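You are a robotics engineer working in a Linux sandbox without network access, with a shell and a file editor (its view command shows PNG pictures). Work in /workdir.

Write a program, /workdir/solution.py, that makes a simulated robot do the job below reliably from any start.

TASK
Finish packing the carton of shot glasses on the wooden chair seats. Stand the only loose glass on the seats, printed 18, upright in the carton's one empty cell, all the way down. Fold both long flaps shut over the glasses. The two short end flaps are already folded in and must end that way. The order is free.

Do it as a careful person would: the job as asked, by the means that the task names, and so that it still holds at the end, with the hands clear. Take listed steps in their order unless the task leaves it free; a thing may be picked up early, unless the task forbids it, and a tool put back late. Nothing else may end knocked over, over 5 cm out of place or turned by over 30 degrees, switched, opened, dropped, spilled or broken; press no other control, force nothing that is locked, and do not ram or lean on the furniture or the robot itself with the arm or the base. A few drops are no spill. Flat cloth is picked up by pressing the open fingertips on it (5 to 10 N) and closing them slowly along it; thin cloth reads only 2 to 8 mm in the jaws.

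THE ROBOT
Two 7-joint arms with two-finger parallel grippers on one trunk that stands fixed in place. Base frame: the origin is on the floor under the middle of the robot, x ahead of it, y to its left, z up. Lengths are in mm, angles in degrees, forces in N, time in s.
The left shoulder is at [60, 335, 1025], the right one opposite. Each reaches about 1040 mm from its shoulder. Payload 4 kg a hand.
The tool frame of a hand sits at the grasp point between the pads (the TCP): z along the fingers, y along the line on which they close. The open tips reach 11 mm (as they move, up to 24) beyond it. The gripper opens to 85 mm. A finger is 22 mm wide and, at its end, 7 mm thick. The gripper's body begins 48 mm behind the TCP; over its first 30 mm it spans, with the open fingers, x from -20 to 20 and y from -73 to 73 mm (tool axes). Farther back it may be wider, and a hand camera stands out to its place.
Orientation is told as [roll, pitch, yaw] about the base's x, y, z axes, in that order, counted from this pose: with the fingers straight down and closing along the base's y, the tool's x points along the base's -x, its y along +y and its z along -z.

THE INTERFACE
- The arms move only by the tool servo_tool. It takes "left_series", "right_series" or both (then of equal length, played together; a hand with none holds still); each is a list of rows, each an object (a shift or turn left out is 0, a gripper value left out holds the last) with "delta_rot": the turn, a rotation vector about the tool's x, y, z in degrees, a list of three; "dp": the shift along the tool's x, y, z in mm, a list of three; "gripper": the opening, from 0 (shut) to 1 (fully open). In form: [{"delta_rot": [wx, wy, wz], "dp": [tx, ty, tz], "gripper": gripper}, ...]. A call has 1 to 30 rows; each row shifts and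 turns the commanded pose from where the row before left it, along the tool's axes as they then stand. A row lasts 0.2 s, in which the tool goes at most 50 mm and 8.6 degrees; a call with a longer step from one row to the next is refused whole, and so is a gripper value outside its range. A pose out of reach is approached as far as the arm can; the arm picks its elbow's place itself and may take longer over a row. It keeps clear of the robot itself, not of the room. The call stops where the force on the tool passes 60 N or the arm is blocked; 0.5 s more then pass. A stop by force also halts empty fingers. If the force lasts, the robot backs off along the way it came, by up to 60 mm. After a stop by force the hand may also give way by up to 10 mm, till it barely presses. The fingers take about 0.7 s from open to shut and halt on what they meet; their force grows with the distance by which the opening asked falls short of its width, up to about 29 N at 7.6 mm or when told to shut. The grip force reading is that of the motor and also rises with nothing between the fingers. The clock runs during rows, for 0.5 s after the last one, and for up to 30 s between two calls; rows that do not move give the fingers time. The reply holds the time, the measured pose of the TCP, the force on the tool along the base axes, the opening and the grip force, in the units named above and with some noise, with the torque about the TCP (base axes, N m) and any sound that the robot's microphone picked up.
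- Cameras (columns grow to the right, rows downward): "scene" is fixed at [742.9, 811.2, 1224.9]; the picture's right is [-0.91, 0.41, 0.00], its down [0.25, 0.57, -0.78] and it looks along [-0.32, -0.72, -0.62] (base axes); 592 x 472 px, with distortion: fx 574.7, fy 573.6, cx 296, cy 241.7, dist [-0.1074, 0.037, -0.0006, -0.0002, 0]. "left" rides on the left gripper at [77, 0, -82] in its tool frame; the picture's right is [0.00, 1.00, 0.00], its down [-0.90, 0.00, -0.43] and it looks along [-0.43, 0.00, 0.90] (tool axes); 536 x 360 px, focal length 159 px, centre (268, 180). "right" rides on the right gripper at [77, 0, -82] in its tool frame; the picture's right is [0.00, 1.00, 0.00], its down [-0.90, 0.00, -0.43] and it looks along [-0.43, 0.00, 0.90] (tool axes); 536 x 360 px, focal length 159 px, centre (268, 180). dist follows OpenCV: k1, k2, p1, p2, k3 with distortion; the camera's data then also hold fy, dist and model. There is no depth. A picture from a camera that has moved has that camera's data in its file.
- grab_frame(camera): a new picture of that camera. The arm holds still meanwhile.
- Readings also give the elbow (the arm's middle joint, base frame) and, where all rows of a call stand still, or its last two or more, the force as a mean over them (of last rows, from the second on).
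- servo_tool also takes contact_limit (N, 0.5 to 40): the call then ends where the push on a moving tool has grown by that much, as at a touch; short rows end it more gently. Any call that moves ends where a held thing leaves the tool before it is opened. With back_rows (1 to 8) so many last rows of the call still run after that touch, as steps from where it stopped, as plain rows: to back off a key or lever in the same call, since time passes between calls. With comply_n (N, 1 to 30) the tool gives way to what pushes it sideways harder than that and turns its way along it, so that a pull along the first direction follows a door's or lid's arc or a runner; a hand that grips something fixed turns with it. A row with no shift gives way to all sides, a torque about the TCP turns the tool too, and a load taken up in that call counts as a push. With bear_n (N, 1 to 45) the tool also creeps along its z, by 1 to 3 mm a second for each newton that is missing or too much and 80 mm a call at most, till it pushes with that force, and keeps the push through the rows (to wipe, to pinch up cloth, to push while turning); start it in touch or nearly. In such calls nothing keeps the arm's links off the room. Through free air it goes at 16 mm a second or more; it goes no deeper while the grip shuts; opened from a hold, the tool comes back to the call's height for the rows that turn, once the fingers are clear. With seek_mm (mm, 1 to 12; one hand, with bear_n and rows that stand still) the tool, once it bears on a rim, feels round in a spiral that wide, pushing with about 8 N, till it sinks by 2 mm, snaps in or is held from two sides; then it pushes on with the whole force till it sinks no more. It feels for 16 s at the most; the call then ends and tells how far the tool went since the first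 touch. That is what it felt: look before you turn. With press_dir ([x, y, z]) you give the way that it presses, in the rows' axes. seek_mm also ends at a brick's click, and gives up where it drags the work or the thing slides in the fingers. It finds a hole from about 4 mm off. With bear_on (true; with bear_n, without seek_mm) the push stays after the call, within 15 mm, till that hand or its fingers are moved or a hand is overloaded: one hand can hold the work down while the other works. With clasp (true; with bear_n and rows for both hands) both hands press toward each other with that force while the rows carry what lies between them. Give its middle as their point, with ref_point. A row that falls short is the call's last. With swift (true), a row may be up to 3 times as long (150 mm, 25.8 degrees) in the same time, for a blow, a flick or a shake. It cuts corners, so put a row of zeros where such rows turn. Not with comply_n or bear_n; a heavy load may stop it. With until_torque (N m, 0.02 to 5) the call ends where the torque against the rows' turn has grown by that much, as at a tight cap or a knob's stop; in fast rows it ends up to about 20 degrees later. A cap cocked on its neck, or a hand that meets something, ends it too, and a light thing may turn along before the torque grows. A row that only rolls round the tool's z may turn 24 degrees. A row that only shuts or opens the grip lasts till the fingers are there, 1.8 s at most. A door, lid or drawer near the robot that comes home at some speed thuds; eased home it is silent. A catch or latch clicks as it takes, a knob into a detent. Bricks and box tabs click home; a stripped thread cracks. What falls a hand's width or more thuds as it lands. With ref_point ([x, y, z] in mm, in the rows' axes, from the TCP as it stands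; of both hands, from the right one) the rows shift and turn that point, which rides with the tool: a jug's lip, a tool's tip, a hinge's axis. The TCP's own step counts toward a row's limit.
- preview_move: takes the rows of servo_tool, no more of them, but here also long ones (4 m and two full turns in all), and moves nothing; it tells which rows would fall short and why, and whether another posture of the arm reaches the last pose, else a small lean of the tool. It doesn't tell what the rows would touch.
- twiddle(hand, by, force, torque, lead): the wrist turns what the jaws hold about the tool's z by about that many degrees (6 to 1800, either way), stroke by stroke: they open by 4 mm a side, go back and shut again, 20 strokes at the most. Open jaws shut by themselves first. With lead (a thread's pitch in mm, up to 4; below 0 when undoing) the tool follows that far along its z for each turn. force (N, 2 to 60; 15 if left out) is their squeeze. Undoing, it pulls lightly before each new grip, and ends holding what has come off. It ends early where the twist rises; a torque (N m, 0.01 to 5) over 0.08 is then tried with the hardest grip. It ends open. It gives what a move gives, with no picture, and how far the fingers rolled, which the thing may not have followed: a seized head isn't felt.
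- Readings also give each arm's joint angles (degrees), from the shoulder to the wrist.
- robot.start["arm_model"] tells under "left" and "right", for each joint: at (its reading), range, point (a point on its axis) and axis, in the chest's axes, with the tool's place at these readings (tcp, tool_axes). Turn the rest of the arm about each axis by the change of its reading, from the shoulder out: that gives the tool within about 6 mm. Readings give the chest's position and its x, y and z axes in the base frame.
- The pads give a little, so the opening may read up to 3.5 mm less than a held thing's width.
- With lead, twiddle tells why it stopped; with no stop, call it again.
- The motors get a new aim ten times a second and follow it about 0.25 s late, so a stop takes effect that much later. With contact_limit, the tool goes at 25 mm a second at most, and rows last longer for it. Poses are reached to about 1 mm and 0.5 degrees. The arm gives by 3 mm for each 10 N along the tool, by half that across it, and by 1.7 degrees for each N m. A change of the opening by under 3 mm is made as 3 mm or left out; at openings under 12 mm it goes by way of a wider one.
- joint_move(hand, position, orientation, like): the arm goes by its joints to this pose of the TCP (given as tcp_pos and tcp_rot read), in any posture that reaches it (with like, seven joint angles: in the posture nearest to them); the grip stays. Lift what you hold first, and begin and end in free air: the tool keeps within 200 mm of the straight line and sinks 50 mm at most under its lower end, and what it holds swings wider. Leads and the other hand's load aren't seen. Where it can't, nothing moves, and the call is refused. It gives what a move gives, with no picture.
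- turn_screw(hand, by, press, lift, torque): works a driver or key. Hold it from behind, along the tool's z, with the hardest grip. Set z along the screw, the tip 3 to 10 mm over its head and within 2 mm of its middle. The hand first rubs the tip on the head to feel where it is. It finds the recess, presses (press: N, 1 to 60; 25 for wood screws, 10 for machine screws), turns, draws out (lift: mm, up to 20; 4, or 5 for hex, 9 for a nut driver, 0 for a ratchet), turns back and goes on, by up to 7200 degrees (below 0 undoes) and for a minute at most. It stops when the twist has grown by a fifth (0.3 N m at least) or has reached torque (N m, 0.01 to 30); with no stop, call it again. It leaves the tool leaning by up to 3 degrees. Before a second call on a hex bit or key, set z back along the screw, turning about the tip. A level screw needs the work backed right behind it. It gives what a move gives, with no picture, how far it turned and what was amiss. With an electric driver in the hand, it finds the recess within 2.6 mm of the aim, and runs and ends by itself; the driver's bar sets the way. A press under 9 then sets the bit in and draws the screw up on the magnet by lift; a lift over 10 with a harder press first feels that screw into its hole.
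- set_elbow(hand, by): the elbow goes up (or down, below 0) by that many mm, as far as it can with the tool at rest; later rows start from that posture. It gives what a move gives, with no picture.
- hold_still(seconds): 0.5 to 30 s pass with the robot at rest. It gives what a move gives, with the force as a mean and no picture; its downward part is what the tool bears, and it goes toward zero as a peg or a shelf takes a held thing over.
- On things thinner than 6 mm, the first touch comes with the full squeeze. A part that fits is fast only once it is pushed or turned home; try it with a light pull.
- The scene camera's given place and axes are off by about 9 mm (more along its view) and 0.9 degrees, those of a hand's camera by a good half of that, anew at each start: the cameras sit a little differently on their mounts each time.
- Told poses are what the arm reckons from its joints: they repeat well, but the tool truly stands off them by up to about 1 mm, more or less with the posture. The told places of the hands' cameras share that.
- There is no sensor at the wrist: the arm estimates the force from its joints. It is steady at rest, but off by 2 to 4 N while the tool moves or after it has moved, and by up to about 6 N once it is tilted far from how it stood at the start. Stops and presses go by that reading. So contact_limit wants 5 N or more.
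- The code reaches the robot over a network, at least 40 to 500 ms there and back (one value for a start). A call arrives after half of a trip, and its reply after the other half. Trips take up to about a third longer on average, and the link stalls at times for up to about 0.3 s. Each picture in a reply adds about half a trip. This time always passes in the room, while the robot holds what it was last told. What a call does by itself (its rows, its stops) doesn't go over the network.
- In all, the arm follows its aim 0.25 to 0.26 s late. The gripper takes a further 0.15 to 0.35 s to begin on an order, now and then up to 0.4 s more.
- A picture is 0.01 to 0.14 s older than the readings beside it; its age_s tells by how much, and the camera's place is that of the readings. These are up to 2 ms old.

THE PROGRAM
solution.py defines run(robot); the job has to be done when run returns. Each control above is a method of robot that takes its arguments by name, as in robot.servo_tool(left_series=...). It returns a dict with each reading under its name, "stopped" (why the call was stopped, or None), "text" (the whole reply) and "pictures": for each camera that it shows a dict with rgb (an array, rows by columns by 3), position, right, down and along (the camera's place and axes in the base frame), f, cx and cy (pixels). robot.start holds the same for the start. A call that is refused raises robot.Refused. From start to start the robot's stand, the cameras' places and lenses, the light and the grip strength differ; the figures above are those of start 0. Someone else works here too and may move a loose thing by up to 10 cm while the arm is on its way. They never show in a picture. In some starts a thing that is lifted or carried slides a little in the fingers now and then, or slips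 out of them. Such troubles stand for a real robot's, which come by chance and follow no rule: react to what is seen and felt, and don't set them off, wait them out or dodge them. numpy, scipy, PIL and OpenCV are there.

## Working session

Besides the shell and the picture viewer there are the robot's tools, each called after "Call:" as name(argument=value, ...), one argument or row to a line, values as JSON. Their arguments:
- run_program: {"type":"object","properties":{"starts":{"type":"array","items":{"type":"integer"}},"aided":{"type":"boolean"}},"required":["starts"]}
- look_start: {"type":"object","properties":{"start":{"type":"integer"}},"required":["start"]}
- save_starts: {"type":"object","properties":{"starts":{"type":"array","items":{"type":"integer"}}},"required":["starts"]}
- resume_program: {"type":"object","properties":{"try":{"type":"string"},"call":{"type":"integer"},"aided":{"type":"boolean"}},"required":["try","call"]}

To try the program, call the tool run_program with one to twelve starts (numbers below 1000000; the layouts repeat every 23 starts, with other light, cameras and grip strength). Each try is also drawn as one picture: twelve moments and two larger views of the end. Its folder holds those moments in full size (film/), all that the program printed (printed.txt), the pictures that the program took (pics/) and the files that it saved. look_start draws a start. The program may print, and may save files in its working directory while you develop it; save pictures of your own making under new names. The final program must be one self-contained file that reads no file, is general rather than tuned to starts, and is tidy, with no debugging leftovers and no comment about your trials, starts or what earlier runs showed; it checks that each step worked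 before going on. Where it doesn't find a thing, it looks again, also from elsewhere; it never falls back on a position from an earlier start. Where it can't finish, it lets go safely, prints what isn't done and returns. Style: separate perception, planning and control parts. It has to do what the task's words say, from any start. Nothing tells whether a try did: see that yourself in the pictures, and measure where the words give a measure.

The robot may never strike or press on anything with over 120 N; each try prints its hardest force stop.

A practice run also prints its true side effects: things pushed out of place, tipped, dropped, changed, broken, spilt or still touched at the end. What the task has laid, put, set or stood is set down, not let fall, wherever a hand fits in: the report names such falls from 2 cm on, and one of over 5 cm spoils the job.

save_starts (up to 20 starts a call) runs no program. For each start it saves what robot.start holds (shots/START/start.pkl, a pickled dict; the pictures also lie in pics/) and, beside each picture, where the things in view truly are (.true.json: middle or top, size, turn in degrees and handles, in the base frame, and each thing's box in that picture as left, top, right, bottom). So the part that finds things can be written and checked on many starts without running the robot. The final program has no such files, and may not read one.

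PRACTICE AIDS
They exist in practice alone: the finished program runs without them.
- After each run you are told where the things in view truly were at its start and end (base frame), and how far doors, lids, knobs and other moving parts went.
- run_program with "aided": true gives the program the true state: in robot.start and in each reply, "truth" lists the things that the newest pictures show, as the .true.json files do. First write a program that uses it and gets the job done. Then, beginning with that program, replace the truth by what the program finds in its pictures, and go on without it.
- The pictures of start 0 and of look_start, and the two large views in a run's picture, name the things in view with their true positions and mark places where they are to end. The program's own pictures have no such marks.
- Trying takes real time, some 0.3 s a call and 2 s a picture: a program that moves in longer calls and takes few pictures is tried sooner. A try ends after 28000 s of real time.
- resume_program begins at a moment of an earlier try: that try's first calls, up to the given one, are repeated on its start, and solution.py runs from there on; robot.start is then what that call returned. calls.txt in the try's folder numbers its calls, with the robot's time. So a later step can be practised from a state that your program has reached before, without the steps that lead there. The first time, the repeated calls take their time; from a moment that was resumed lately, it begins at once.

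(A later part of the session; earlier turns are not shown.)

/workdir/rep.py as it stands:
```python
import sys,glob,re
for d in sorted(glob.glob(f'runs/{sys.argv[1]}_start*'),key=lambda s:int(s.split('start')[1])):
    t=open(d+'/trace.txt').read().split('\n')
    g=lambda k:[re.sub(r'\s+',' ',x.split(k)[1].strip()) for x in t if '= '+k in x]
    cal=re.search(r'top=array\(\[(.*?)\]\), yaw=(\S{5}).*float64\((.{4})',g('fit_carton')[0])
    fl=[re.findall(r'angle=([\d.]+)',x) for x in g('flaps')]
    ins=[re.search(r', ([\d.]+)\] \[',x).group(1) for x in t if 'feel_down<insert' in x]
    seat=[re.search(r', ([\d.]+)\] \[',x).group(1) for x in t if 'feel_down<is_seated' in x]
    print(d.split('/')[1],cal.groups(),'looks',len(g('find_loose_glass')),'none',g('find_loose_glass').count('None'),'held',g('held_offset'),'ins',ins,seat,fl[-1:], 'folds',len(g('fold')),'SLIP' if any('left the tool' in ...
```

Call:
run_program(
  starts=[33,34,35,36,37,38,39,40,41,42,43,44],
)

```text
start 33: the program ran to its end; ended at 103 s after 56 calls; force stops 0; side effects: none; picture: runs/011_start33/film.png
truly, at the start (base frame, mm): glass middle [440.0, -200.0, 413.0], turned 180.0 degrees; carton B second row middle cell top [463.0, 120.0, 385.0], turned 180.0 degrees; carton b wide flap middle [490.0, 18.0, 499.0], turned to 112.0 degrees (shut 0.0, open 170.0); carton b narrow flap middle [490.0, 216.0, 483.0], turned to 112.0 degrees (shut 0.0, open 170.0); ring light head middle [602.0, -335.0, 813.0], turned to 0.0 degrees (shut -55.0, open 8.0); carton b near dust flap middle [399.0, 120.0, 450.0], turned to -0.0 degrees (shut 0.0, open 125.0); glass middle [463.0, 175.0, 416.0], turned 37.0 degrees; glass middle [518.0, 175.0, 416.0], turned -109.0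 degrees; glass middle [408.0, 175.0, 416.0], turned 120.0 degrees; carton b far dust flap middle [581.0, 120.0, 450.0], turned to -0.0 degrees (shut 0.0, open 125.0); glass middle [573.0, 175.0, 416.0], turned 33.0 degrees; divider middle [490.0, 120.0, 413.0], turned 180.0 degrees; glass middle [518.0, 120.0, 416.0], turned -118.0 degrees; glass middle [408.0, 120.0, 416.0], turned -144.0 degrees; carton middle [490.0, 120.0, 416.0], turned 180.0 degrees; smallest bag pack middle [683.0, 325.0, 438.0]
truly, at the end (base frame, mm): glass middle [463.0, 121.0, 416.0], turned 135.0 degrees; carton B second row middle cell top [463.0, 120.0, 385.0], turned 180.0 degrees; carton b wide flap middle [490.0, 86.0, 452.0], turned to -0.0 degrees (shut 0.0, open 170.0); carton b narrow flap middle [490.0, 170.0, 452.0], turned to -0.0 degrees (shut 0.0, open 170.0); ring light head middle [602.0, -335.0, 813.0], turned to 0.0 degrees (shut -55.0, open 8.0); carton b near dust flap middle [399.0, 120.0, 450.0], turned to -0.0 degrees (shut 0.0, open 125.0); glass middle [408.0, 175.0, 416.0], turned 120.0 degrees; glass middle [408.0, 65.0, 416.0], turned -18.0 degrees; glass middle [463.0, 175.0, 416.0], turned 37.0 degrees; glass middle [463.0, 65.0, 416.0], turned -173.0 degrees; glass middle [518.0, 175.0, 416.0], turned -109.0 degrees; glass middle [518.0, 65.0, 416.0], turned -115.0 degrees; right wooden chair middle [610.0, -239.0, 495.0], turned 178.0 degrees; glass middle [408.0, 120.0, 416.0], turned -144.0 degrees; smallest bag pack middle [683.0, 325.0, 438.0]; ring light middle [628.0, -309.0, 556.0], turned 180.0 degrees
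truly, parts that move: carton b wide flap turns from 0 (shut) to 170 (open) degrees: 112 at the start, -0 to 112 on the way, -0 at the end; carton b narrow flap turns from 0 (shut) to 170 (open) degrees: 112 at the start, -0 to 112 on the way, -0 at the end; ring light head turns from -55 (shut) to 8 (open) degrees: 0 at the start, 0 to 0 on the way, 0 at the end; carton b near dust flap turns from 0 (shut) to 125 (open) degrees: -0 at the start, -0 to -0 on the way, -0 at the end; carton b far dust flap turns from 0 (shut) to 125 (open) degrees: -0 at the start, -0 to -0 on the way, -0 at the end; ring light power button slides from 0 (shut) to 2 (open) mm: -0 at the start, -0 to -0 on the way, -0 at the end
Done: the glass stands in its cell and both long flaps are shut.

start 34: the program ran to its end; ended at 117 s after 55 calls; force stops 0; side effects: none; picture: runs/011_start34/film.png
truly, at the start (base frame, mm): glass middle [490.0, -200.0, 413.0], turned -180.0 degrees; carton B second row middle cell top [512.0, 120.0, 385.0], turned 180.0 degrees; carton b wide flap middle [540.0, 18.0, 499.0], turned to 112.0 degrees (shut 0.0, open 170.0); carton b narrow flap middle [540.0, 216.0, 483.0], turned to 112.0 degrees (shut 0.0, open 170.0); ring light head middle [652.0, -335.0, 813.0], turned to 0.0 degrees (shut -55.0, open 8.0); right wooden chair middle [660.0, -239.0, 495.0], turned 178.0 degrees; glass middle [568.0, 65.0, 416.0], turned -115.0 degrees; glass middle [623.0, 65.0, 416.0], turned -33.0 degrees; glass middle [513.0, 65.0, 416.0], turned -173.0 degrees; carton b far dust flap middle [631.0, 120.0, 450.0], turned to -0.0 degrees (shut 0.0, open 125.0); carton b near dust flap middle [449.0, 120.0, 450.0], turned to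 -0.0 degrees (shut 0.0, open 125.0); ring light middle [678.0, -308.0, 556.0], turned 180.0 degrees; glass middle [458.0, 65.0, 416.0], turned -18.0 degrees; divider middle [540.0, 120.0, 413.0], turned -180.0 degrees; glass middle [458.0, 175.0, 416.0], turned 120.0 degrees; glass middle [568.0, 120.0, 416.0], turned -118.0 degrees
truly, at the end (base frame, mm): glass middle [512.0, 121.0, 416.0], turned 135.0 degrees; carton B second row middle cell top [513.0, 120.0, 385.0], turned 180.0 degrees; carton b wide flap middle [540.0, 87.0, 452.0], turned to -0.0 degrees (shut 0.0, open 170.0); carton b narrow flap middle [540.0, 171.0, 452.0], turned to -0.0 degrees (shut 0.0, open 170.0); ring light head middle [652.0, -335.0, 813.0], turned to 0.0 degrees (shut -55.0, open 8.0); carton b near dust flap middle [449.0, 120.0, 450.0], turned to -0.0 degrees (shut 0.0, open 125.0); glass middle [458.0, 175.0, 416.0], turned 120.0 degrees; glass middle [458.0, 65.0, 416.0], turned -18.0 degrees; glass middle [513.0, 175.0, 416.0], turned 37.0 degrees; glass middle [513.0, 65.0, 416.0], turned -173.0 degrees; glass middle [568.0, 175.0, 416.0], turned -109.0 degrees; glass middle [568.0, 65.0, 416.0], turned -115.0 degrees; right wooden chair middle [660.0, -239.0, 495.0], turned 178.0 degrees; smallest bag pack middle [733.0, 325.0, 438.0]; glass middle [458.0, 120.0, 416.0], turned -144.0 degrees; ring light middle [678.0, -308.0, 556.0], turned 180.0 degrees
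truly, parts that move: carton b wide flap turns from 0 (shut) to 170 (open) degrees: 112 at the start, -0 to 112 on the way, -0 at the end; carton b narrow flap turns from 0 (shut) to 170 (open) degrees: 112 at the start, -0 to 112 on the way, -0 at the end; ring light head turns from -55 (shut) to 8 (open) degrees: 0 at the start, 0 to 0 on the way, 0 at the end; carton b far dust flap turns from 0 (shut) to 125 (open) degrees: -0 at the start, -0 to -0 on the way, -0 at the end; carton b near dust flap turns from 0 (shut) to 125 (open) degrees: -0 at the start, -0 to -0 on the way, -0 at the end
Done: the glass stands in its cell and both long flaps are shut.

start 35: the program ran to its end; ended at 107 s after 55 calls; force stops 0; side effects: none; picture: runs/011_start35/film.png
truly, at the start (base frame, mm): glass middle [440.0, -200.0, 413.0], turned 180.0 degrees; carton B second row middle cell top [463.0, 120.0, 385.0], turned 180.0 degrees; carton b wide flap middle [490.0, 18.0, 499.0], turned to 112.0 degrees (shut 0.0, open 170.0); carton b narrow flap middle [490.0, 216.0, 483.0], turned to 112.0 degrees (shut 0.0, open 170.0); ring light head middle [602.0, -335.0, 813.0], turned to 0.0 degrees (shut -55.0, open 8.0); glass middle [665.0, 650.0, 781.0], turned -73.0 degrees; glass middle [735.0, 645.0, 781.0], turned -87.0 degrees; smallest bag pack middle [683.0, 325.0, 438.0]; right wooden chair middle [610.0, -239.0, 495.0], turned 178.0 degrees; short bag pack middle [670.0, 320.0, 422.0], turned -94.0 degrees; medium bag pack middle [660.0, 317.0, 406.0], turned -88.0 degrees; ring light middle [628.0, -309.0, 556.0], turned 180.0 degrees; carton b far dust flap middle [581.0, 120.0, 450.0], turned to -0.0 degrees (shut 0.0, open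 125.0); glass middle [518.0, 65.0, 416.0], turned -115.0 degrees; long bag pack middle [656.0, 315.0, 390.0], turned -92.0 degrees; glass middle [573.0, 65.0, 416.0], turned -33.0 degrees
truly, at the end (base frame, mm): glass middle [462.0, 122.0, 416.0], turned 135.0 degrees; carton B second row middle cell top [463.0, 120.0, 385.0], turned 180.0 degrees; carton b wide flap middle [490.0, 86.0, 452.0], turned to -0.0 degrees (shut 0.0, open 170.0); carton b narrow flap middle [490.0, 170.0, 452.0], turned to -0.0 degrees (shut 0.0, open 170.0); ring light head middle [602.0, -335.0, 813.0], turned to 0.0 degrees (shut -55.0, open 8.0); carton b near dust flap middle [399.0, 120.0, 450.0], turned to -0.0 degrees (shut 0.0, open 125.0); glass middle [665.0, 650.0, 781.0], turned -73.0 degrees; glass middle [408.0, 65.0, 416.0], turned -18.0 degrees; glass middle [408.0, 175.0, 416.0], turned 120.0 degrees; glass middle [463.0, 65.0, 416.0], turned -173.0 degrees; glass middle [463.0, 175.0, 416.0], turned 37.0 degrees; glass middle [518.0, 65.0, 416.0], turned -115.0 degrees; glass middle [518.0, 175.0, 416.0], turned -109.0 degrees; right wooden chair middle [610.0, -239.0, 495.0], turned 178.0 degrees; smallest bag pack middle [683.0, 325.0, 438.0]; glass middle [408.0, 120.0, 416.0], turned -144.0 degrees
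truly, parts that move: carton b wide flap turns from 0 (shut) to 170 (open) degrees: 112 at the start, -0 to 112 on the way, -0 at the end; carton b narrow flap turns from 0 (shut) to 170 (open) degrees: 112 at the start, -0 to 112 on the way, -0 at the end; ring light head turns from -55 (shut) to 8 (open) degrees: 0 at the start, 0 to 0 on the way, 0 at the end; carton b far dust flap turns from 0 (shut) to 125 (open) degrees: -0 at the start, -0 to -0 on the way, -0 at the end; carton b near dust flap turns from 0 (shut) to 125 (open) degrees: -0 at the start, -0 to -0 on the way, -0 at the end; ring light power button slides from 0 (shut) to 2 (open) mm: -0 at the start, -0 to -0 on the way, -0 at the end
Done: the glass stands in its cell and both long flaps are shut.

start 36: the program ran to its end; ended at 94 s after 55 calls; force stops 0; side effects: none; picture: runs/011_start36/film.png
truly, at the start (base frame, mm): glass middle [490.0, -200.0, 413.0], turned 180.0 degrees; carton B second row middle cell top [513.0, 120.0, 385.0], turned 180.0 degrees; carton b wide flap middle [540.0, 18.0, 499.0], turned to 112.0 degrees (shut 0.0, open 170.0); carton b narrow flap middle [540.0, 216.0, 483.0], turned to 112.0 degrees (shut 0.0, open 170.0); carton b near dust flap middle [449.0, 120.0, 450.0], turned to -0.0 degrees (shut 0.0, open 125.0); right wooden chair middle [660.0, -239.0, 495.0], turned 178.0 degrees; glass middle [458.0, 175.0, 416.0], turned 120.0 degrees; glass middle [513.0, 175.0, 416.0], turned 37.0 degrees; ring light middle [678.0, -309.0, 556.0], turned 180.0 degrees; glass middle [513.0, 65.0, 416.0], turned -173.0 degrees; glass middle [568.0, 65.0, 416.0], turned -115.0 degrees; glass middle [568.0, 175.0, 416.0],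 turned -109.0 degrees; glass middle [458.0, 65.0, 416.0], turned -18.0 degrees; ring light power button middle [634.0, -322.0, 406.0], slid to -0.0 (shut 0.0, open 2.0); glass middle [458.0, 120.0, 416.0], turned -144.0 degrees; glass middle [623.0, 65.0, 416.0], turned -33.0 degrees
truly, at the end (base frame, mm): glass middle [512.0, 120.0, 416.0], turned 135.0 degrees; carton B second row middle cell top [513.0, 120.0, 385.0], turned 180.0 degrees; carton b wide flap middle [540.0, 86.0, 452.0], turned to -0.0 degrees (shut 0.0, open 170.0); carton b narrow flap middle [540.0, 170.0, 452.0], turned to -0.0 degrees (shut 0.0, open 170.0); ring light head middle [652.0, -335.0, 813.0], turned to 0.0 degrees (shut -55.0, open 8.0); carton b near dust flap middle [449.0, 120.0, 450.0], turned to -0.0 degrees (shut 0.0, open 125.0); glass middle [458.0, 65.0, 416.0], turned -18.0 degrees; glass middle [458.0, 175.0, 416.0], turned 120.0 degrees; glass middle [513.0, 65.0, 416.0], turned -173.0 degrees; glass middle [513.0, 175.0, 416.0], turned 37.0 degrees; glass middle [568.0, 65.0, 416.0], turned -115.0 degrees; glass middle [568.0, 175.0, 416.0], turned -109.0 degrees; right wooden chair middle [660.0, -239.0, 495.0], turned 178.0 degrees; glass middle [458.0, 120.0, 416.0], turned -144.0 degrees; smallest bag pack middle [733.0, 325.0, 438.0]; ring light middle [678.0, -309.0, 556.0], turned 180.0 degrees
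truly, parts that move: carton b wide flap turns from 0 (shut) to 170 (open) degrees: 112 at the start, -0 to 112 on the way, -0 at the end; carton b narrow flap turns from 0 (shut) to 170 (open) degrees: 112 at the start, -0 to 112 on the way, -0 at the end; carton b near dust flap turns from 0 (shut) to 125 (open) degrees: -0 at the start, -0 to -0 on the way, -0 at the end; ring light power button slides from 0 (shut) to 2 (open) mm: -0 at the start, -0 to -0 on the way, -0 at the end; carton b far dust flap turns from 0 (shut) to 125 (open) degrees: -0 at the start, -0 to -0 on the way, -0 at the end; ring light head turns from -55 (shut) to 8 (open) degrees: 0 at the start, 0 to 0 on the way, 0 at the end
Done: the glass stands in its cell and both long flaps are shut.

start 37: the program ran to its end; ended at 102 s after 55 calls; force stops 0; side effects: none; picture: runs/011_start37/film.png
truly, at the start (base frame, mm): glass middle [440.0, -200.0, 413.0], turned 180.0 degrees; carton B second row middle cell top [463.0, 120.0, 385.0], turned 180.0 degrees; carton b wide flap middle [490.0, 18.0, 499.0], turned to 112.0 degrees (shut 0.0, open 170.0); carton b narrow flap middle [490.0, 216.0, 483.0], turned to 112.0 degrees (shut 0.0, open 170.0); ring light head middle [602.0, -335.0, 813.0], turned to 0.0 degrees (shut -55.0, open 8.0); right wooden chair middle [610.0, -239.0, 495.0], turned 178.0 degrees; carton b near dust flap middle [399.0, 120.0, 450.0], turned to -0.0 degrees (shut 0.0, open 125.0); carton b far dust flap middle [581.0, 120.0, 450.0], turned to -0.0 degrees (shut 0.0, open 125.0); glass middle [518.0, 65.0, 416.0], turned -115.0 degrees; glass middle [573.0, 65.0, 416.0], turned -33.0 degrees; glass middle [463.0, 175.0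, 416.0], turned 37.0 degrees; glass middle [463.0, 65.0, 416.0], turned -173.0 degrees; glass middle [518.0, 175.0, 416.0], turned -109.0 degrees; ring light middle [628.0, -309.0, 556.0], turned 180.0 degrees; glass middle [408.0, 175.0, 416.0], turned 120.0 degrees; glass middle [573.0, 175.0, 416.0], turned 33.0 degrees
truly, at the end (base frame, mm): glass middle [462.0, 121.0, 416.0], turned 135.0 degrees; carton B second row middle cell top [463.0, 120.0, 385.0], turned 180.0 degrees; carton b wide flap middle [490.0, 86.0, 452.0], turned to -0.0 degrees (shut 0.0, open 170.0); carton b narrow flap middle [490.0, 170.0, 452.0], turned to -0.0 degrees (shut 0.0, open 170.0); ring light head middle [602.0, -335.0, 813.0], turned to 0.0 degrees (shut -55.0, open 8.0); carton b near dust flap middle [399.0, 120.0, 450.0], turned to -0.0 degrees (shut 0.0, open 125.0); glass middle [408.0, 175.0, 416.0], turned 120.0 degrees; glass middle [408.0, 65.0, 416.0], turned -18.0 degrees; glass middle [463.0, 175.0, 416.0], turned 37.0 degrees; glass middle [463.0, 65.0, 416.0], turned -173.0 degrees; glass middle [518.0, 175.0, 416.0], turned -109.0 degrees; glass middle [518.0, 65.0, 416.0], turned -115.0 degrees; right wooden chair middle [610.0, -239.0, 495.0], turned 178.0 degrees; smallest bag pack middle [683.0, 325.0, 438.0]; glass middle [408.0, 120.0, 416.0], turned -144.0 degrees; ring light middle [628.0, -309.0, 556.0], turned 180.0 degrees
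truly, parts that move: carton b wide flap turns from 0 (shut) to 170 (open) degrees: 112 at the start, -0 to 112 on the way, -0 at the end; carton b narrow flap turns from 0 (shut) to 170 (open) degrees: 112 at the start, -0 to 112 on the way, -0 at the end; ring light head turns from -55 (shut) to 8 (open) degrees: 0 at the start, 0 to 0 on the way, 0 at the end; carton b near dust flap turns from 0 (shut) to 125 (open) degrees: -0 at the start, -0 to -0 on the way, -0 at the end; carton b far dust flap turns from 0 (shut) to 125 (open) degrees: -0 at the start, -0 to -0 on the way, -0 at the end; ring light power button slides from 0 (shut) to 2 (open) mm: -0 at the start, -0 to -0 on the way, -0 at the end
Done: the glass stands in its cell and both long flaps are shut.

start 38: the program ran to its end; ended at 95 s after 55 calls; force stops 0; side effects: none; picture: runs/011_start38/film.png
truly, at the start (base frame, mm): glass middle [490.0, -200.0, 413.0], turned 180.0 degrees; carton B second row middle cell top [513.0, 120.0, 385.0], turned 180.0 degrees; carton b wide flap middle [540.0, 18.0, 499.0], turned to 112.0 degrees (shut 0.0, open 170.0); carton b narrow flap middle [540.0, 216.0, 483.0], turned to 112.0 degrees (shut 0.0, open 170.0); ring light head middle [652.0, -335.0, 813.0], turned to 0.0 degrees (shut -55.0, open 8.0); glass middle [645.0, 650.0, 781.0], turned -85.0 degrees; right wooden chair middle [660.0, -239.0, 495.0], turned 178.0 degrees; ring light middle [678.0, -309.0, 556.0], turned 180.0 degrees; smallest bag pack middle [733.0, 325.0, 438.0]; short bag pack middle [720.0, 320.0, 422.0], turned -94.0 degrees; medium bag pack middle [710.0, 317.0, 406.0], turned -88.0 degrees; glass middle [513.0, 175.0, 416.0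], turned 37.0 degrees; glass middle [568.0, 175.0, 416.0], turned -109.0 degrees; glass middle [458.0, 175.0, 416.0], turned 120.0 degrees; carton b near dust flap middle [449.0, 120.0, 450.0], turned to -0.0 degrees (shut 0.0, open 125.0); long bag pack middle [706.0, 315.0, 390.0], turned -92.0 degrees
truly, at the end (base frame, mm): glass middle [513.0, 121.0, 416.0], turned 135.0 degrees; carton b wide flap middle [540.0, 86.0, 452.0], turned to -0.0 degrees (shut 0.0, open 170.0); carton b narrow flap middle [540.0, 170.0, 452.0], turned to -0.0 degrees (shut 0.0, open 170.0); ring light head middle [652.0, -335.0, 813.0], turned to 0.0 degrees (shut -55.0, open 8.0); glass middle [645.0, 650.0, 781.0], turned -85.0 degrees; carton b near dust flap middle [449.0, 120.0, 450.0], turned to -0.0 degrees (shut 0.0, open 125.0); glass middle [458.0, 65.0, 416.0], turned -18.0 degrees; glass middle [458.0, 175.0, 416.0], turned 120.0 degrees; glass middle [513.0, 65.0, 416.0], turned -173.0 degrees; glass middle [513.0, 175.0, 416.0], turned 37.0 degrees; glass middle [568.0, 65.0, 416.0], turned -115.0 degrees; glass middle [568.0, 175.0, 416.0], turned -109.0 degrees; right wooden chair middle [660.0, -239.0, 495.0], turned 178.0 degrees; smallest bag pack middle [733.0, 325.0, 438.0]; glass middle [458.0, 120.0, 416.0], turned -144.0 degrees; ring light middle [678.0, -309.0, 556.0], turned 180.0 degrees
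truly, parts that move: carton b wide flap turns from 0 (shut) to 170 (open) degrees: 112 at the start, -0 to 112 on the way, -0 at the end; carton b narrow flap turns from 0 (shut) to 170 (open) degrees: 112 at the start, -0 to 112 on the way, -0 at the end; ring light head turns from -55 (shut) to 8 (open) degrees: 0 at the start, 0 to 0 on the way, 0 at the end; carton b near dust flap turns from 0 (shut) to 125 (open) degrees: -0 at the start, -0 to -0 on the way, -0 at the end; carton b far dust flap turns from 0 (shut) to 125 (open) degrees: -0 at the start, -0 to -0 on the way, -0 at the end; ring light power button slides from 0 (shut) to 2 (open) mm: -0 at the start, -0 to -0 on the way, -0 at the end
Done: the glass stands in its cell and both long flaps are shut.

start 39: the program ran to its end; ended at 97 s after 55 calls; force stops 0; side effects: none; picture: runs/011_start39/film.png
truly, at the start (base frame, mm): glass middle [490.0, -200.0, 413.0], turned 180.0 degrees; carton B second row middle cell top [513.0, 120.0, 385.0], turned 180.0 degrees; carton b wide flap middle [540.0, 18.0, 499.0], turned to 112.0 degrees (shut 0.0, open 170.0); carton b narrow flap middle [540.0, 216.0, 483.0], turned to 112.0 degrees (shut 0.0, open 170.0); right wooden chair middle [660.0, -239.0, 495.0], turned 178.0 degrees; smallest bag pack middle [733.0, 325.0, 438.0]; short bag pack middle [720.0, 320.0, 422.0], turned -94.0 degrees; ring light middle [678.0, -309.0, 556.0], turned 180.0 degrees; medium bag pack middle [710.0, 317.0, 406.0], turned -88.0 degrees; glass middle [568.0, 175.0, 416.0], turned -109.0 degrees; glass middle [513.0, 175.0, 416.0], turned 37.0 degrees; glass middle [623.0, 175.0, 416.0], turned 33.0 degrees; glass middle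 [458.0, 175.0, 416.0], turned 120.0 degrees; long bag pack middle [706.0, 315.0, 390.0], turned -92.0 degrees; ring light power button middle [634.0, -322.0, 406.0], slid to -0.0 (shut 0.0, open 2.0); carton b far dust flap middle [631.0, 120.0, 450.0], turned to -0.0 degrees (shut 0.0, open 125.0)
truly, at the end (base frame, mm): glass middle [511.0, 122.0, 416.0], turned 135.0 degrees; carton B second row middle cell top [513.0, 120.0, 385.0], turned 180.0 degrees; carton b wide flap middle [540.0, 86.0, 452.0], turned to -0.0 degrees (shut 0.0, open 170.0); carton b narrow flap middle [540.0, 170.0, 452.0], turned to -0.0 degrees (shut 0.0, open 170.0); ring light head middle [652.0, -335.0, 813.0], turned to 0.0 degrees (shut -55.0, open 8.0); carton b near dust flap middle [449.0, 120.0, 450.0], turned to -0.0 degrees (shut 0.0, open 125.0); glass middle [458.0, 65.0, 416.0], turned -18.0 degrees; glass middle [458.0, 175.0, 416.0], turned 120.0 degrees; glass middle [513.0, 65.0, 416.0], turned -173.0 degrees; glass middle [513.0, 175.0, 416.0], turned 37.0 degrees; glass middle [568.0, 65.0, 416.0], turned -115.0 degrees; glass middle [568.0, 175.0, 416.0], turned -109.0 degrees; right wooden chair middle [660.0, -239.0, 495.0], turned 178.0 degrees; smallest bag pack middle [733.0, 325.0, 438.0]; glass middle [458.0, 120.0, 416.0], turned -144.0 degrees; short bag pack middle [720.0, 320.0, 422.0], turned -94.0 degrees
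truly, parts that move: carton b wide flap turns from 0 (shut) to 170 (open) degrees: 112 at the start, -0 to 112 on the way, -0 at the end; carton b narrow flap turns from 0 (shut) to 170 (open) degrees: 112 at the start, -0 to 112 on the way, -0 at the end; ring light power button slides from 0 (shut) to 2 (open) mm: -0 at the start, -0 to -0 on the way, -0 at the end; carton b far dust flap turns from 0 (shut) to 125 (open) degrees: -0 at the start, -0 to -0 on the way, -0 at the end; carton b near dust flap turns from 0 (shut) to 125 (open) degrees: -0 at the start, -0 to -0 on the way, -0 at the end; ring light head turns from -55 (shut) to 8 (open) degrees: 0 at the start, 0 to 0 on the way, 0 at the end
Done: the glass stands in its cell and both long flaps are shut.

start 40: the program ran to its end; ended at 100 s after 59 calls; force stops 0; side effects: none; picture: runs/011_start40/film.png
truly, at the start (base frame, mm): glass middle [490.0, -200.0, 413.0], turned 180.0 degrees; carton B second row middle cell top [513.0, 120.0, 385.0], turned 180.0 degrees; carton b wide flap middle [540.0, 18.0, 499.0], turned to 112.0 degrees (shut 0.0, open 170.0); carton b narrow flap middle [540.0, 216.0, 483.0], turned to 112.0 degrees (shut 0.0, open 170.0); smallest bag pack middle [733.0, 325.0, 438.0]; short bag pack middle [720.0, 320.0, 422.0], turned -94.0 degrees; medium bag pack middle [710.0, 317.0, 406.0], turned -88.0 degrees; right wooden chair middle [660.0, -239.0, 495.0], turned 178.0 degrees; glass middle [513.0, 65.0, 416.0], turned -173.0 degrees; glass middle [568.0, 65.0, 416.0], turned -115.0 degrees; glass middle [458.0, 65.0, 416.0], turned -18.0 degrees; long bag pack middle [706.0, 315.0, 390.0], turned -92.0 degrees; glass middle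 [623.0, 65.0, 416.0], turned -33.0 degrees; carton b near dust flap middle [449.0, 120.0, 450.0], turned to -0.0 degrees (shut 0.0, open 125.0); carton b far dust flap middle [631.0, 120.0, 450.0], turned to -0.0 degrees (shut 0.0, open 125.0); left wooden chair middle [678.0, 184.0, 495.0], turned 178.0 degrees
truly, at the end (base frame, mm): carton B second row middle cell top [513.0, 120.0, 385.0], turned 180.0 degrees; carton b wide flap middle [540.0, 86.0, 452.0], turned to -0.0 degrees (shut 0.0, open 170.0); carton b narrow flap middle [540.0, 170.0, 452.0], turned to -0.0 degrees (shut 0.0, open 170.0); ring light head middle [652.0, -335.0, 813.0], turned to 0.0 degrees (shut -55.0, open 8.0); carton b near dust flap middle [449.0, 120.0, 450.0], turned to -0.0 degrees (shut 0.0, open 125.0); glass middle [458.0, 65.0, 416.0], turned -18.0 degrees; glass middle [458.0, 175.0, 416.0], turned 120.0 degrees; glass middle [513.0, 65.0, 416.0], turned -173.0 degrees; glass middle [513.0, 175.0, 416.0], turned 37.0 degrees; glass middle [568.0, 65.0, 416.0], turned -115.0 degrees; glass middle [568.0, 175.0, 416.0], turned -109.0 degrees; right wooden chair middle [660.0, -239.0, 495.0], turned 178.0 degrees; glass middle [458.0, 120.0, 416.0], turned -144.0 degrees; smallest bag pack middle [733.0, 325.0, 438.0]; ring light middle [678.0, -309.0, 556.0], turned 180.0 degrees; glass middle [623.0, 65.0, 416.0], turned -33.0 degrees
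truly, parts that move: carton b wide flap turns from 0 (shut) to 170 (open) degrees: 112 at the start, -0 to 112 on the way, -0 at the end; carton b narrow flap turns from 0 (shut) to 170 (open) degrees: 112 at the start, -0 to 112 on the way, -0 at the end; carton b near dust flap turns from 0 (shut) to 125 (open) degrees: -0 at the start, -0 to -0 on the way, -0 at the end; carton b far dust flap turns from 0 (shut) to 125 (open) degrees: -0 at the start, -0 to -0 on the way, -0 at the end; ring light power button slides from 0 (shut) to 2 (open) mm: -0 at the start, -0 to -0 on the way, -0 at the end; ring light head turns from -55 (shut) to 8 (open) degrees: 0 at the start, 0 to 0 on the way, 0 at the end
Done: the glass stands in its cell and both long flaps are shut.

start 41: the program ran to its end; ended at 116 s after 58 calls; force stops 0; side effects: none; picture: runs/011_start41/film.png
truly, at the start (base frame, mm): glass middle [490.0, -200.0, 413.0], turned 180.0 degrees; carton B second row middle cell top [513.0, 120.0, 385.0], turned 180.0 degrees; carton b wide flap middle [540.0, 18.0, 499.0], turned to 112.0 degrees (shut 0.0, open 170.0); carton b narrow flap middle [540.0, 216.0, 483.0], turned to 112.0 degrees (shut 0.0, open 170.0); glass middle [645.0, 650.0, 781.0], turned -85.0 degrees; glass middle [715.0, 650.0, 781.0], turned -73.0 degrees; right wooden chair middle [660.0, -239.0, 495.0], turned 178.0 degrees; glass middle [513.0, 65.0, 416.0], turned -173.0 degrees; ring light middle [678.0, -309.0, 556.0], turned 180.0 degrees; glass middle [568.0, 65.0, 416.0], turned -115.0 degrees; glass middle [458.0, 65.0, 416.0], turned -18.0 degrees; glass middle [623.0, 65.0, 416.0], turned -33.0 degrees; carton b near dust flap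 middle [449.0, 120.0, 450.0], turned to -0.0 degrees (shut 0.0, open 125.0); ring light power button middle [634.0, -322.0, 406.0], slid to -0.0 (shut 0.0, open 2.0); smallest bag pack middle [733.0, 325.0, 438.0]; carton b far dust flap middle [631.0, 120.0, 450.0], turned to -0.0 degrees (shut 0.0, open 125.0)
truly, at the end (base frame, mm): carton B second row middle cell top [513.0, 120.0, 385.0], turned 180.0 degrees; carton b wide flap middle [540.0, 86.0, 452.0], turned to -0.0 degrees (shut 0.0, open 170.0); carton b narrow flap middle [540.0, 170.0, 452.0], turned to -0.0 degrees (shut 0.0, open 170.0); ring light head middle [652.0, -335.0, 813.0], turned to 0.0 degrees (shut -55.0, open 8.0); glass middle [645.0, 650.0, 781.0], turned -85.0 degrees; carton b near dust flap middle [449.0, 120.0, 450.0], turned to -0.0 degrees (shut 0.0, open 125.0); glass middle [715.0, 650.0, 781.0], turned -73.0 degrees; glass middle [458.0, 175.0, 416.0], turned 120.0 degrees; glass middle [458.0, 65.0, 416.0], turned -18.0 degrees; glass middle [513.0, 175.0, 416.0], turned 37.0 degrees; glass middle [513.0, 65.0, 416.0], turned -173.0 degrees; glass middle [568.0, 65.0, 416.0], turned -115.0 degrees; glass middle [568.0, 175.0, 416.0], turned -109.0 degrees; right wooden chair middle [660.0, -239.0, 495.0], turned 178.0 degrees; smallest bag pack middle [733.0, 325.0, 438.0]; glass middle [458.0, 120.0, 416.0], turned -144.0 degrees
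truly, parts that move: carton b wide flap turns from 0 (shut) to 170 (open) degrees: 112 at the start, -0 to 112 on the way, -0 at the end; carton b narrow flap turns from 0 (shut) to 170 (open) degrees: 112 at the start, -0 to 112 on the way, -0 at the end; carton b near dust flap turns from 0 (shut) to 125 (open) degrees: -0 at the start, -0 to -0 on the way, -0 at the end; ring light power button slides from 0 (shut) to 2 (open) mm: -0 at the start, -0 to -0 on the way, -0 at the end; carton b far dust flap turns from 0 (shut) to 125 (open) degrees: -0 at the start, -0 to -0 on the way, -0 at the end; ring light head turns from -55 (shut) to 8 (open) degrees: 0 at the start, 0 to 0 on the way, 0 at the end
Done: the glass stands in its cell and both long flaps are shut.

start 42: the program ran to its end; ended at 96 s after 55 calls; force stops 0; side effects: none; picture: runs/011_start42/film.png
truly, at the start (base frame, mm): glass middle [490.0, -200.0, 413.0], turned 180.0 degrees; carton B second row middle cell top [513.0, 120.0, 385.0], turned 180.0 degrees; carton b wide flap middle [540.0, 18.0, 499.0], turned to 112.0 degrees (shut 0.0, open 170.0); carton b narrow flap middle [540.0, 216.0, 483.0], turned to 112.0 degrees (shut 0.0, open 170.0); ring light head middle [652.0, -335.0, 813.0], turned to 0.0 degrees (shut -55.0, open 8.0); right wooden chair middle [660.0, -239.0, 495.0], turned 178.0 degrees; ring light middle [678.0, -309.0, 556.0], turned 180.0 degrees; carton b near dust flap middle [449.0, 120.0, 450.0], turned to -0.0 degrees (shut 0.0, open 125.0); glass middle [513.0, 65.0, 416.0], turned -173.0 degrees; glass middle [568.0, 65.0, 416.0], turned -115.0 degrees; glass middle [458.0, 65.0, 416.0], turned -18.0 degrees; ring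 light power button middle [634.0, -322.0, 406.0], slid to -0.0 (shut 0.0, open 2.0); glass middle [458.0, 175.0, 416.0], turned 120.0 degrees; glass middle [623.0, 65.0, 416.0], turned -33.0 degrees; glass middle [513.0, 175.0, 416.0], turned 37.0 degrees; carton b far dust flap middle [631.0, 120.0, 450.0], turned to -0.0 degrees (shut 0.0, open 125.0)
truly, at the end (base frame, mm): glass middle [511.0, 120.0, 416.0], turned 129.0 degrees; carton B second row middle cell top [513.0, 120.0, 385.0], turned 180.0 degrees; carton b wide flap middle [540.0, 86.0, 452.0], turned to -0.0 degrees (shut 0.0, open 170.0); carton b narrow flap middle [540.0, 170.0, 452.0], turned to -0.0 degrees (shut 0.0, open 170.0); ring light head middle [652.0, -335.0, 813.0], turned to 0.0 degrees (shut -55.0, open 8.0); carton b near dust flap middle [449.0, 120.0, 450.0], turned to -0.0 degrees (shut 0.0, open 125.0); glass middle [458.0, 175.0, 416.0], turned 120.0 degrees; glass middle [458.0, 65.0, 416.0], turned -18.0 degrees; glass middle [513.0, 175.0, 416.0], turned 37.0 degrees; glass middle [513.0, 65.0, 416.0], turned -173.0 degrees; glass middle [568.0, 175.0, 416.0], turned -109.0 degrees; glass middle [568.0, 65.0, 416.0], turned -115.0 degrees; right wooden chair middle [660.0, -239.0, 495.0], turned 178.0 degrees; smallest bag pack middle [733.0, 325.0, 438.0]; glass middle [458.0, 120.0, 416.0], turned -144.0 degrees; glass middle [623.0, 175.0, 416.0], turned 33.0 degrees
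truly, parts that move: carton b wide flap turns from 0 (shut) to 170 (open) degrees: 112 at the start, -0 to 112 on the way, -0 at the end; carton b narrow flap turns from 0 (shut) to 170 (open) degrees: 112 at the start, -0 to 112 on the way, -0 at the end; ring light head turns from -55 (shut) to 8 (open) degrees: 0 at the start, 0 to 0 on the way, 0 at the end; carton b near dust flap turns from 0 (shut) to 125 (open) degrees: -0 at the start, -0 to -0 on the way, -0 at the end; ring light power button slides from 0 (shut) to 2 (open) mm: -0 at the start, -0 to -0 on the way, -0 at the end; carton b far dust flap turns from 0 (shut) to 125 (open) degrees: -0 at the start, -0 to -0 on the way, -0 at the end
Done: the glass stands in its cell and both long flaps are shut.

start 43: the program ran to its end; ended at 98 s after 56 calls; force stops 0; side effects: none; picture: runs/011_start43/film.png
truly, at the start (base frame, mm): glass middle [490.0, -200.0, 413.0], turned 180.0 degrees; carton b wide flap middle [540.0, 18.0, 499.0], turned to 112.0 degrees (shut 0.0, open 170.0); carton b narrow flap middle [540.0, 216.0, 483.0], turned to 112.0 degrees (shut 0.0, open 170.0); right wooden chair middle [660.0, -239.0, 495.0], turned 178.0 degrees; glass middle [513.0, 65.0, 416.0], turned -173.0 degrees; glass middle [568.0, 65.0, 416.0], turned -115.0 degrees; glass middle [458.0, 65.0, 416.0], turned -18.0 degrees; ring light middle [678.0, -309.0, 556.0], turned 180.0 degrees; glass middle [623.0, 65.0, 416.0], turned -33.0 degrees; carton b near dust flap middle [449.0, 120.0, 450.0], turned to -0.0 degrees (shut 0.0, open 125.0); carton b far dust flap middle [631.0, 120.0, 450.0], turned to -0.0 degrees (shut 0.0, open 125.0); ring light power button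 middle [634.0, -322.0, 406.0], slid to -0.0 (shut 0.0, open 2.0); divider middle [540.0, 120.0, 413.0], turned 180.0 degrees; glass middle [513.0, 175.0, 416.0], turned 37.0 degrees; glass middle [458.0, 175.0, 416.0], turned 120.0 degrees; glass middle [568.0, 120.0, 416.0], turned -118.0 degrees
truly, at the end (base frame, mm): glass middle [512.0, 120.0, 416.0], turned 135.0 degrees; carton b wide flap middle [540.0, 86.0, 452.0], turned to -0.0 degrees (shut 0.0, open 170.0); carton b narrow flap middle [540.0, 170.0, 452.0], turned to -0.0 degrees (shut 0.0, open 170.0); ring light head middle [652.0, -335.0, 813.0], turned to 0.0 degrees (shut -55.0, open 8.0); carton b near dust flap middle [449.0, 120.0, 450.0], turned to -0.0 degrees (shut 0.0, open 125.0); glass middle [458.0, 175.0, 416.0], turned 120.0 degrees; glass middle [458.0, 65.0, 416.0], turned -18.0 degrees; glass middle [513.0, 175.0, 416.0], turned 37.0 degrees; glass middle [513.0, 65.0, 416.0], turned -173.0 degrees; glass middle [568.0, 175.0, 416.0], turned -109.0 degrees; glass middle [568.0, 65.0, 416.0], turned -115.0 degrees; right wooden chair middle [660.0, -239.0, 495.0], turned 178.0 degrees; smallest bag pack middle [733.0, 325.0, 438.0]; glass middle [458.0, 120.0, 416.0], turned -144.0 degrees; ring light middle [678.0, -309.0, 556.0], turned 180.0 degrees; glass middle [623.0, 175.0, 416.0], turned 33.0 degrees
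truly, parts that move: carton b wide flap turns from 0 (shut) to 170 (open) degrees: 112 at the start, -0 to 112 on the way, -0 at the end; carton b narrow flap turns from 0 (shut) to 170 (open) degrees: 112 at the start, -0 to 112 on the way, -0 at the end; carton b near dust flap turns from 0 (shut) to 125 (open) degrees: -0 at the start, -0 to -0 on the way, -0 at the end; carton b far dust flap turns from 0 (shut) to 125 (open) degrees: -0 at the start, -0 to -0 on the way, -0 at the end; ring light power button slides from 0 (shut) to 2 (open) mm: -0 at the start, -0 to -0 on the way, -0 at the end; ring light head turns from -55 (shut) to 8 (open) degrees: 0 at the start, 0 to 0 on the way, 0 at the end
Done: the glass stands in its cell and both long flaps are shut.

start 44: the program ran to its end; ended at 103 s after 58 calls; force stops 0; side effects: none; picture: runs/011_start44/film.png
truly, at the start (base frame, mm): glass middle [490.0, -200.0, 413.0], turned 180.0 degrees; carton B second row middle cell top [513.0, 120.0, 385.0], turned 180.0 degrees; carton b wide flap middle [540.0, 18.0, 499.0], turned to 112.0 degrees (shut 0.0, open 170.0); carton b narrow flap middle [540.0, 216.0, 483.0], turned to 112.0 degrees (shut 0.0, open 170.0); ring light head middle [652.0, -335.0, 813.0], turned to 0.0 degrees (shut -55.0, open 8.0); glass middle [513.0, 175.0, 416.0], turned 37.0 degrees; carton b near dust flap middle [449.0, 120.0, 450.0], turned to -0.0 degrees (shut 0.0, open 125.0); glass middle [458.0, 175.0, 416.0], turned 120.0 degrees; glass middle [568.0, 175.0, 416.0], turned -109.0 degrees; glass middle [513.0, 65.0, 416.0], turned -173.0 degrees; glass middle [568.0, 65.0, 416.0], turned -115.0 degrees; right wooden chair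 middle [660.0, -239.0, 495.0], turned 178.0 degrees; smallest bag pack middle [733.0, 325.0, 438.0]; glass middle [623.0, 175.0, 416.0], turned 33.0 degrees; glass middle [458.0, 65.0, 416.0], turned -18.0 degrees; carton b far dust flap middle [631.0, 120.0, 450.0], turned to -0.0 degrees (shut 0.0, open 125.0)
truly, at the end (base frame, mm): glass middle [513.0, 121.0, 416.0], turned 122.0 degrees; carton b wide flap middle [540.0, 86.0, 452.0], turned to -0.0 degrees (shut 0.0, open 170.0); carton b narrow flap middle [540.0, 170.0, 452.0], turned to -0.0 degrees (shut 0.0, open 170.0); ring light head middle [652.0, -335.0, 813.0], turned to 0.0 degrees (shut -55.0, open 8.0); carton b near dust flap middle [449.0, 120.0, 450.0], turned to -0.0 degrees (shut 0.0, open 125.0); glass middle [458.0, 175.0, 416.0], turned 120.0 degrees; glass middle [458.0, 65.0, 416.0], turned -18.0 degrees; glass middle [513.0, 175.0, 416.0], turned 37.0 degrees; glass middle [513.0, 65.0, 416.0], turned -173.0 degrees; glass middle [568.0, 175.0, 416.0], turned -109.0 degrees; glass middle [568.0, 65.0, 416.0], turned -115.0 degrees; right wooden chair middle [660.0, -239.0, 495.0], turned 178.0 degrees; glass middle [458.0, 120.0, 416.0], turned -144.0 degrees; smallest bag pack middle [733.0, 325.0, 438.0]; ring light middle [678.0, -309.0, 556.0], turned 180.0 degrees; glass middle [623.0, 175.0, 416.0], turned 33.0 degrees
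truly, parts that move: carton b wide flap turns from 0 (shut) to 170 (open) degrees: 112 at the start, -0 to 112 on the way, -0 at the end; carton b narrow flap turns from 0 (shut) to 170 (open) degrees: 112 at the start, -0 to 112 on the way, -0 at the end; ring light head turns from -55 (shut) to 8 (open) degrees: 0 at the start, 0 to 0 on the way, 0 at the end; carton b near dust flap turns from 0 (shut) to 125 (open) degrees: -0 at the start, -0 to -0 on the way, -0 at the end; carton b far dust flap turns from 0 (shut) to 125 (open) degrees: -0 at the start, -0 to -0 on the way, -0 at the end; ring light power button slides from 0 (shut) to 2 (open) mm: -0 at the start, -0 to -0 on the way, -0 at the end; second cabinet door turns from 0 (shut) to 92 (open) degrees: 89.8 at the start, 89.8 to 89.8 on the way, 89.8 at the end; bottom cabinet door turns from 0 (shut) to 92 (open) degrees: -0 at the start, -0 to -0 on the way, -0 at the end
Done: the glass stands in its cell and both long flaps are shut.
```

```bash
cd /workdir && python3 rep.py 011 | cut -c1-200; for s in 33 40 41 43 44; do echo == $s; grep -A0 "find_loose\|feel_down<grasp\|set_opening<grasp\|set_down" runs/011_start$s/trace.txt | cut -c1-150; done
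```

```text
011_start33 ('490.5, 119.6, 451. ', '0.083', '0.85') looks 3 none 0 held ['[ 0.5 -1.1 -12.1]'] ins ['462.0'] ['468.9'] [['4.5', '9.0']] folds 2 
011_start34 ('540.2, 120.1, 450. ', '0.114', '0.85') looks 3 none 0 held ['[ 0. 0.2 -11.6]'] ins ['461.7'] ['468.6'] [['6.0', '12.0']] folds 2 
011_start35 ('489.8, 119.5, 450.2', '0.161', '0.81') looks 3 none 0 held ['[ 0.1 -0.7 -11.7]'] ins ['461.9'] ['468.7'] [['4.5', '12.0']] folds 2 
011_start36 ('539.1, 120.3, 449.9', '0.090', '0.83') looks 3 none 0 held ['[ 0.4 -0.1 -11.6]'] ins ['461.3'] ['468.0'] [['3.0', '10.5']] folds 2 
011_start37 ('489.9, 119.4, 451.5', '0.108', '0.79') looks 3 none 0 held ['[ -0.6 -0.4 -11.5]'] ins ['462.0'] ['468.6'] [['4.5', '7.5']] folds 2 
011_start38 ('540.1, 119.3, 450.6', '-0.01', '0.85') looks 3 none 0 held ['[ 0.2 -0.2 -10.7]'] ins ['461.8'] ['468.6'] [['4.5', '13.5']] folds 2 
011_start39 ('540.7, 119.3, 450.4', '-0.25', '0.72') looks 3 none 0 held ['[ -0.2 -0.6 -10.8]'] ins ['461.8'] ['468.9'] [['4.5', '10.5']] folds 2 
011_start40 ('539.8, 120.6, 451.6', '-0.07', '0.77') looks 4 none 0 held ['[ 0.1 0.5 -11.8]'] ins ['462.6'] ['469.3'] [['4.5', '13.5']] folds 2 
011_start41 ('538.8, 119.7, 451. ', '0.049', '0.72') looks 4 none 0 held ['[ -0.8 -0.4 -12.8]'] ins ['461.8'] ['468.5'] [['4.5', '10.5']] folds 2 
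011_start42 ('541. , 118.6, 450.1', '0.014', '0.83') looks 3 none 0 held ['[ 0.1 -0.3 -11.5]'] ins ['461.9'] ['468.9'] [['4.5', '9.0']] folds 2 
011_start43 ('540. , 119.7, 450.8', '0.012', '0.86') looks 3 none 0 held ['[ 0.4 0.4 -11.6]'] ins ['461.8'] ['468.8'] [['4.5', '13.5']] folds 2 
011_start44 ('539.2, 118.9, 451.2', '0.141', '0.81') looks 4 none 0 held ['[ -1. -0.7 -12. ]'] ins ['461.8'] ['468.8'] [['4.5', '13.5']] folds 2 
== 33
   = find_loose_glass [ 440.4 -200.2  443. ]
--
   = find_loose_glass [ 440.7 -200.4  442.9]
19 feel_down<grasp<pack_glass 30.8 r [439.6, -200.1, 454.6] [0.1, -0.1, -0.1] F [-1.2, 1.0, 1.2] o 85.1 0.1  []
--
   = find_loose_glass [ 441.  -200.7  443. ]
21 set_opening<grasp<pack_glass 33.0 r [439.8, -200.0, 455.3] [0.1, -0.1, 0.3] F [-1.1, 1.0, 1.4] o 50.4 39.3  []
== 40
   = find_loose_glass [ 489.7 -198.9  443.5]
--
   = find_loose_glass [ 458.2 -255.   442.4]
--
   = find_loose_glass [ 458.7 -254.3  442.3]
22 feel_down<grasp<pack_glass 31.2 r [458.3, -253.8, 454.7] [0.0, 0.0, -0.1] F [0.6, 1.8, 0.5] o 85.3 0.1  []
--
   = find_loose_glass [ 458.7 -254.7  442.8]
24 set_opening<grasp<pack_glass 33.5 r [458.9, -253.9, 455.3] [-0.1, 0.0, -0.1] F [0.8, 1.3, 0.3] o 50.3 35.5  []
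== 41
   = find_loose_glass [ 488.9 -199.7  443. ]
--
   = find_loose_glass [ 436.3 -214.8  441.2]
--
   = find_loose_glass [ 437.  -214.8  441.9]
22 feel_down<grasp<pack_glass 38.6 r [437.5, -214.9, 454.9] [0.0, 0.0, 0.0] F [0.1, 2.4, 0.6] o 85.3 0.0  []
--
   = find_loose_glass [ 436.4 -214.8  442.7]
24 set_opening<grasp<pack_glass 41.3 r [437.6, -214.9, 455.4] [0.0, 0.0, -0.1] F [-0.1, 2.5, 0.8] o 50.4 31.3  []
== 43
   = find_loose_glass [ 490.4 -200.9  442.8]
--
   = find_loose_glass [ 490.6 -200.2  442.7]
19 feel_down<grasp<pack_glass 28.5 r [490.5, -199.7, 454.6] [-0.2, 0.3, 0.0] F [-0.7, -0.3, 0.5] o 85.2 0.0  []
--
   = find_loose_glass [ 490.4 -200.3  442.7]
21 set_opening<grasp<pack_glass 30.2 r [490.5, -199.9, 455.3] [-0.2, 0.3, 0.0] F [-0.6, -0.2, 0.9] o 50.4 34.2  []
== 44
   = find_loose_glass [ 489.3 -201.1  443.2]
--
   = find_loose_glass [ 452.9 -293.1  442.5]
--
   = find_loose_glass [ 453.2 -292.2  442.3]
22 feel_down<grasp<pack_glass 32.4 r [453.2, -292.6, 454.9] [0.0, 0.1, 0.0] F [0.9, 1.2, 1.5] o 85.1 0.0  []
--
   = find_loose_glass [ 453.1 -292.6  443.1]
24 set_opening<grasp<pack_glass 34.2 r [453.7, -292.6, 455.5] [0.0, 0.1, 0.3] F [0.2, 0.5, 1.8] o 50.6 42.1  []
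```

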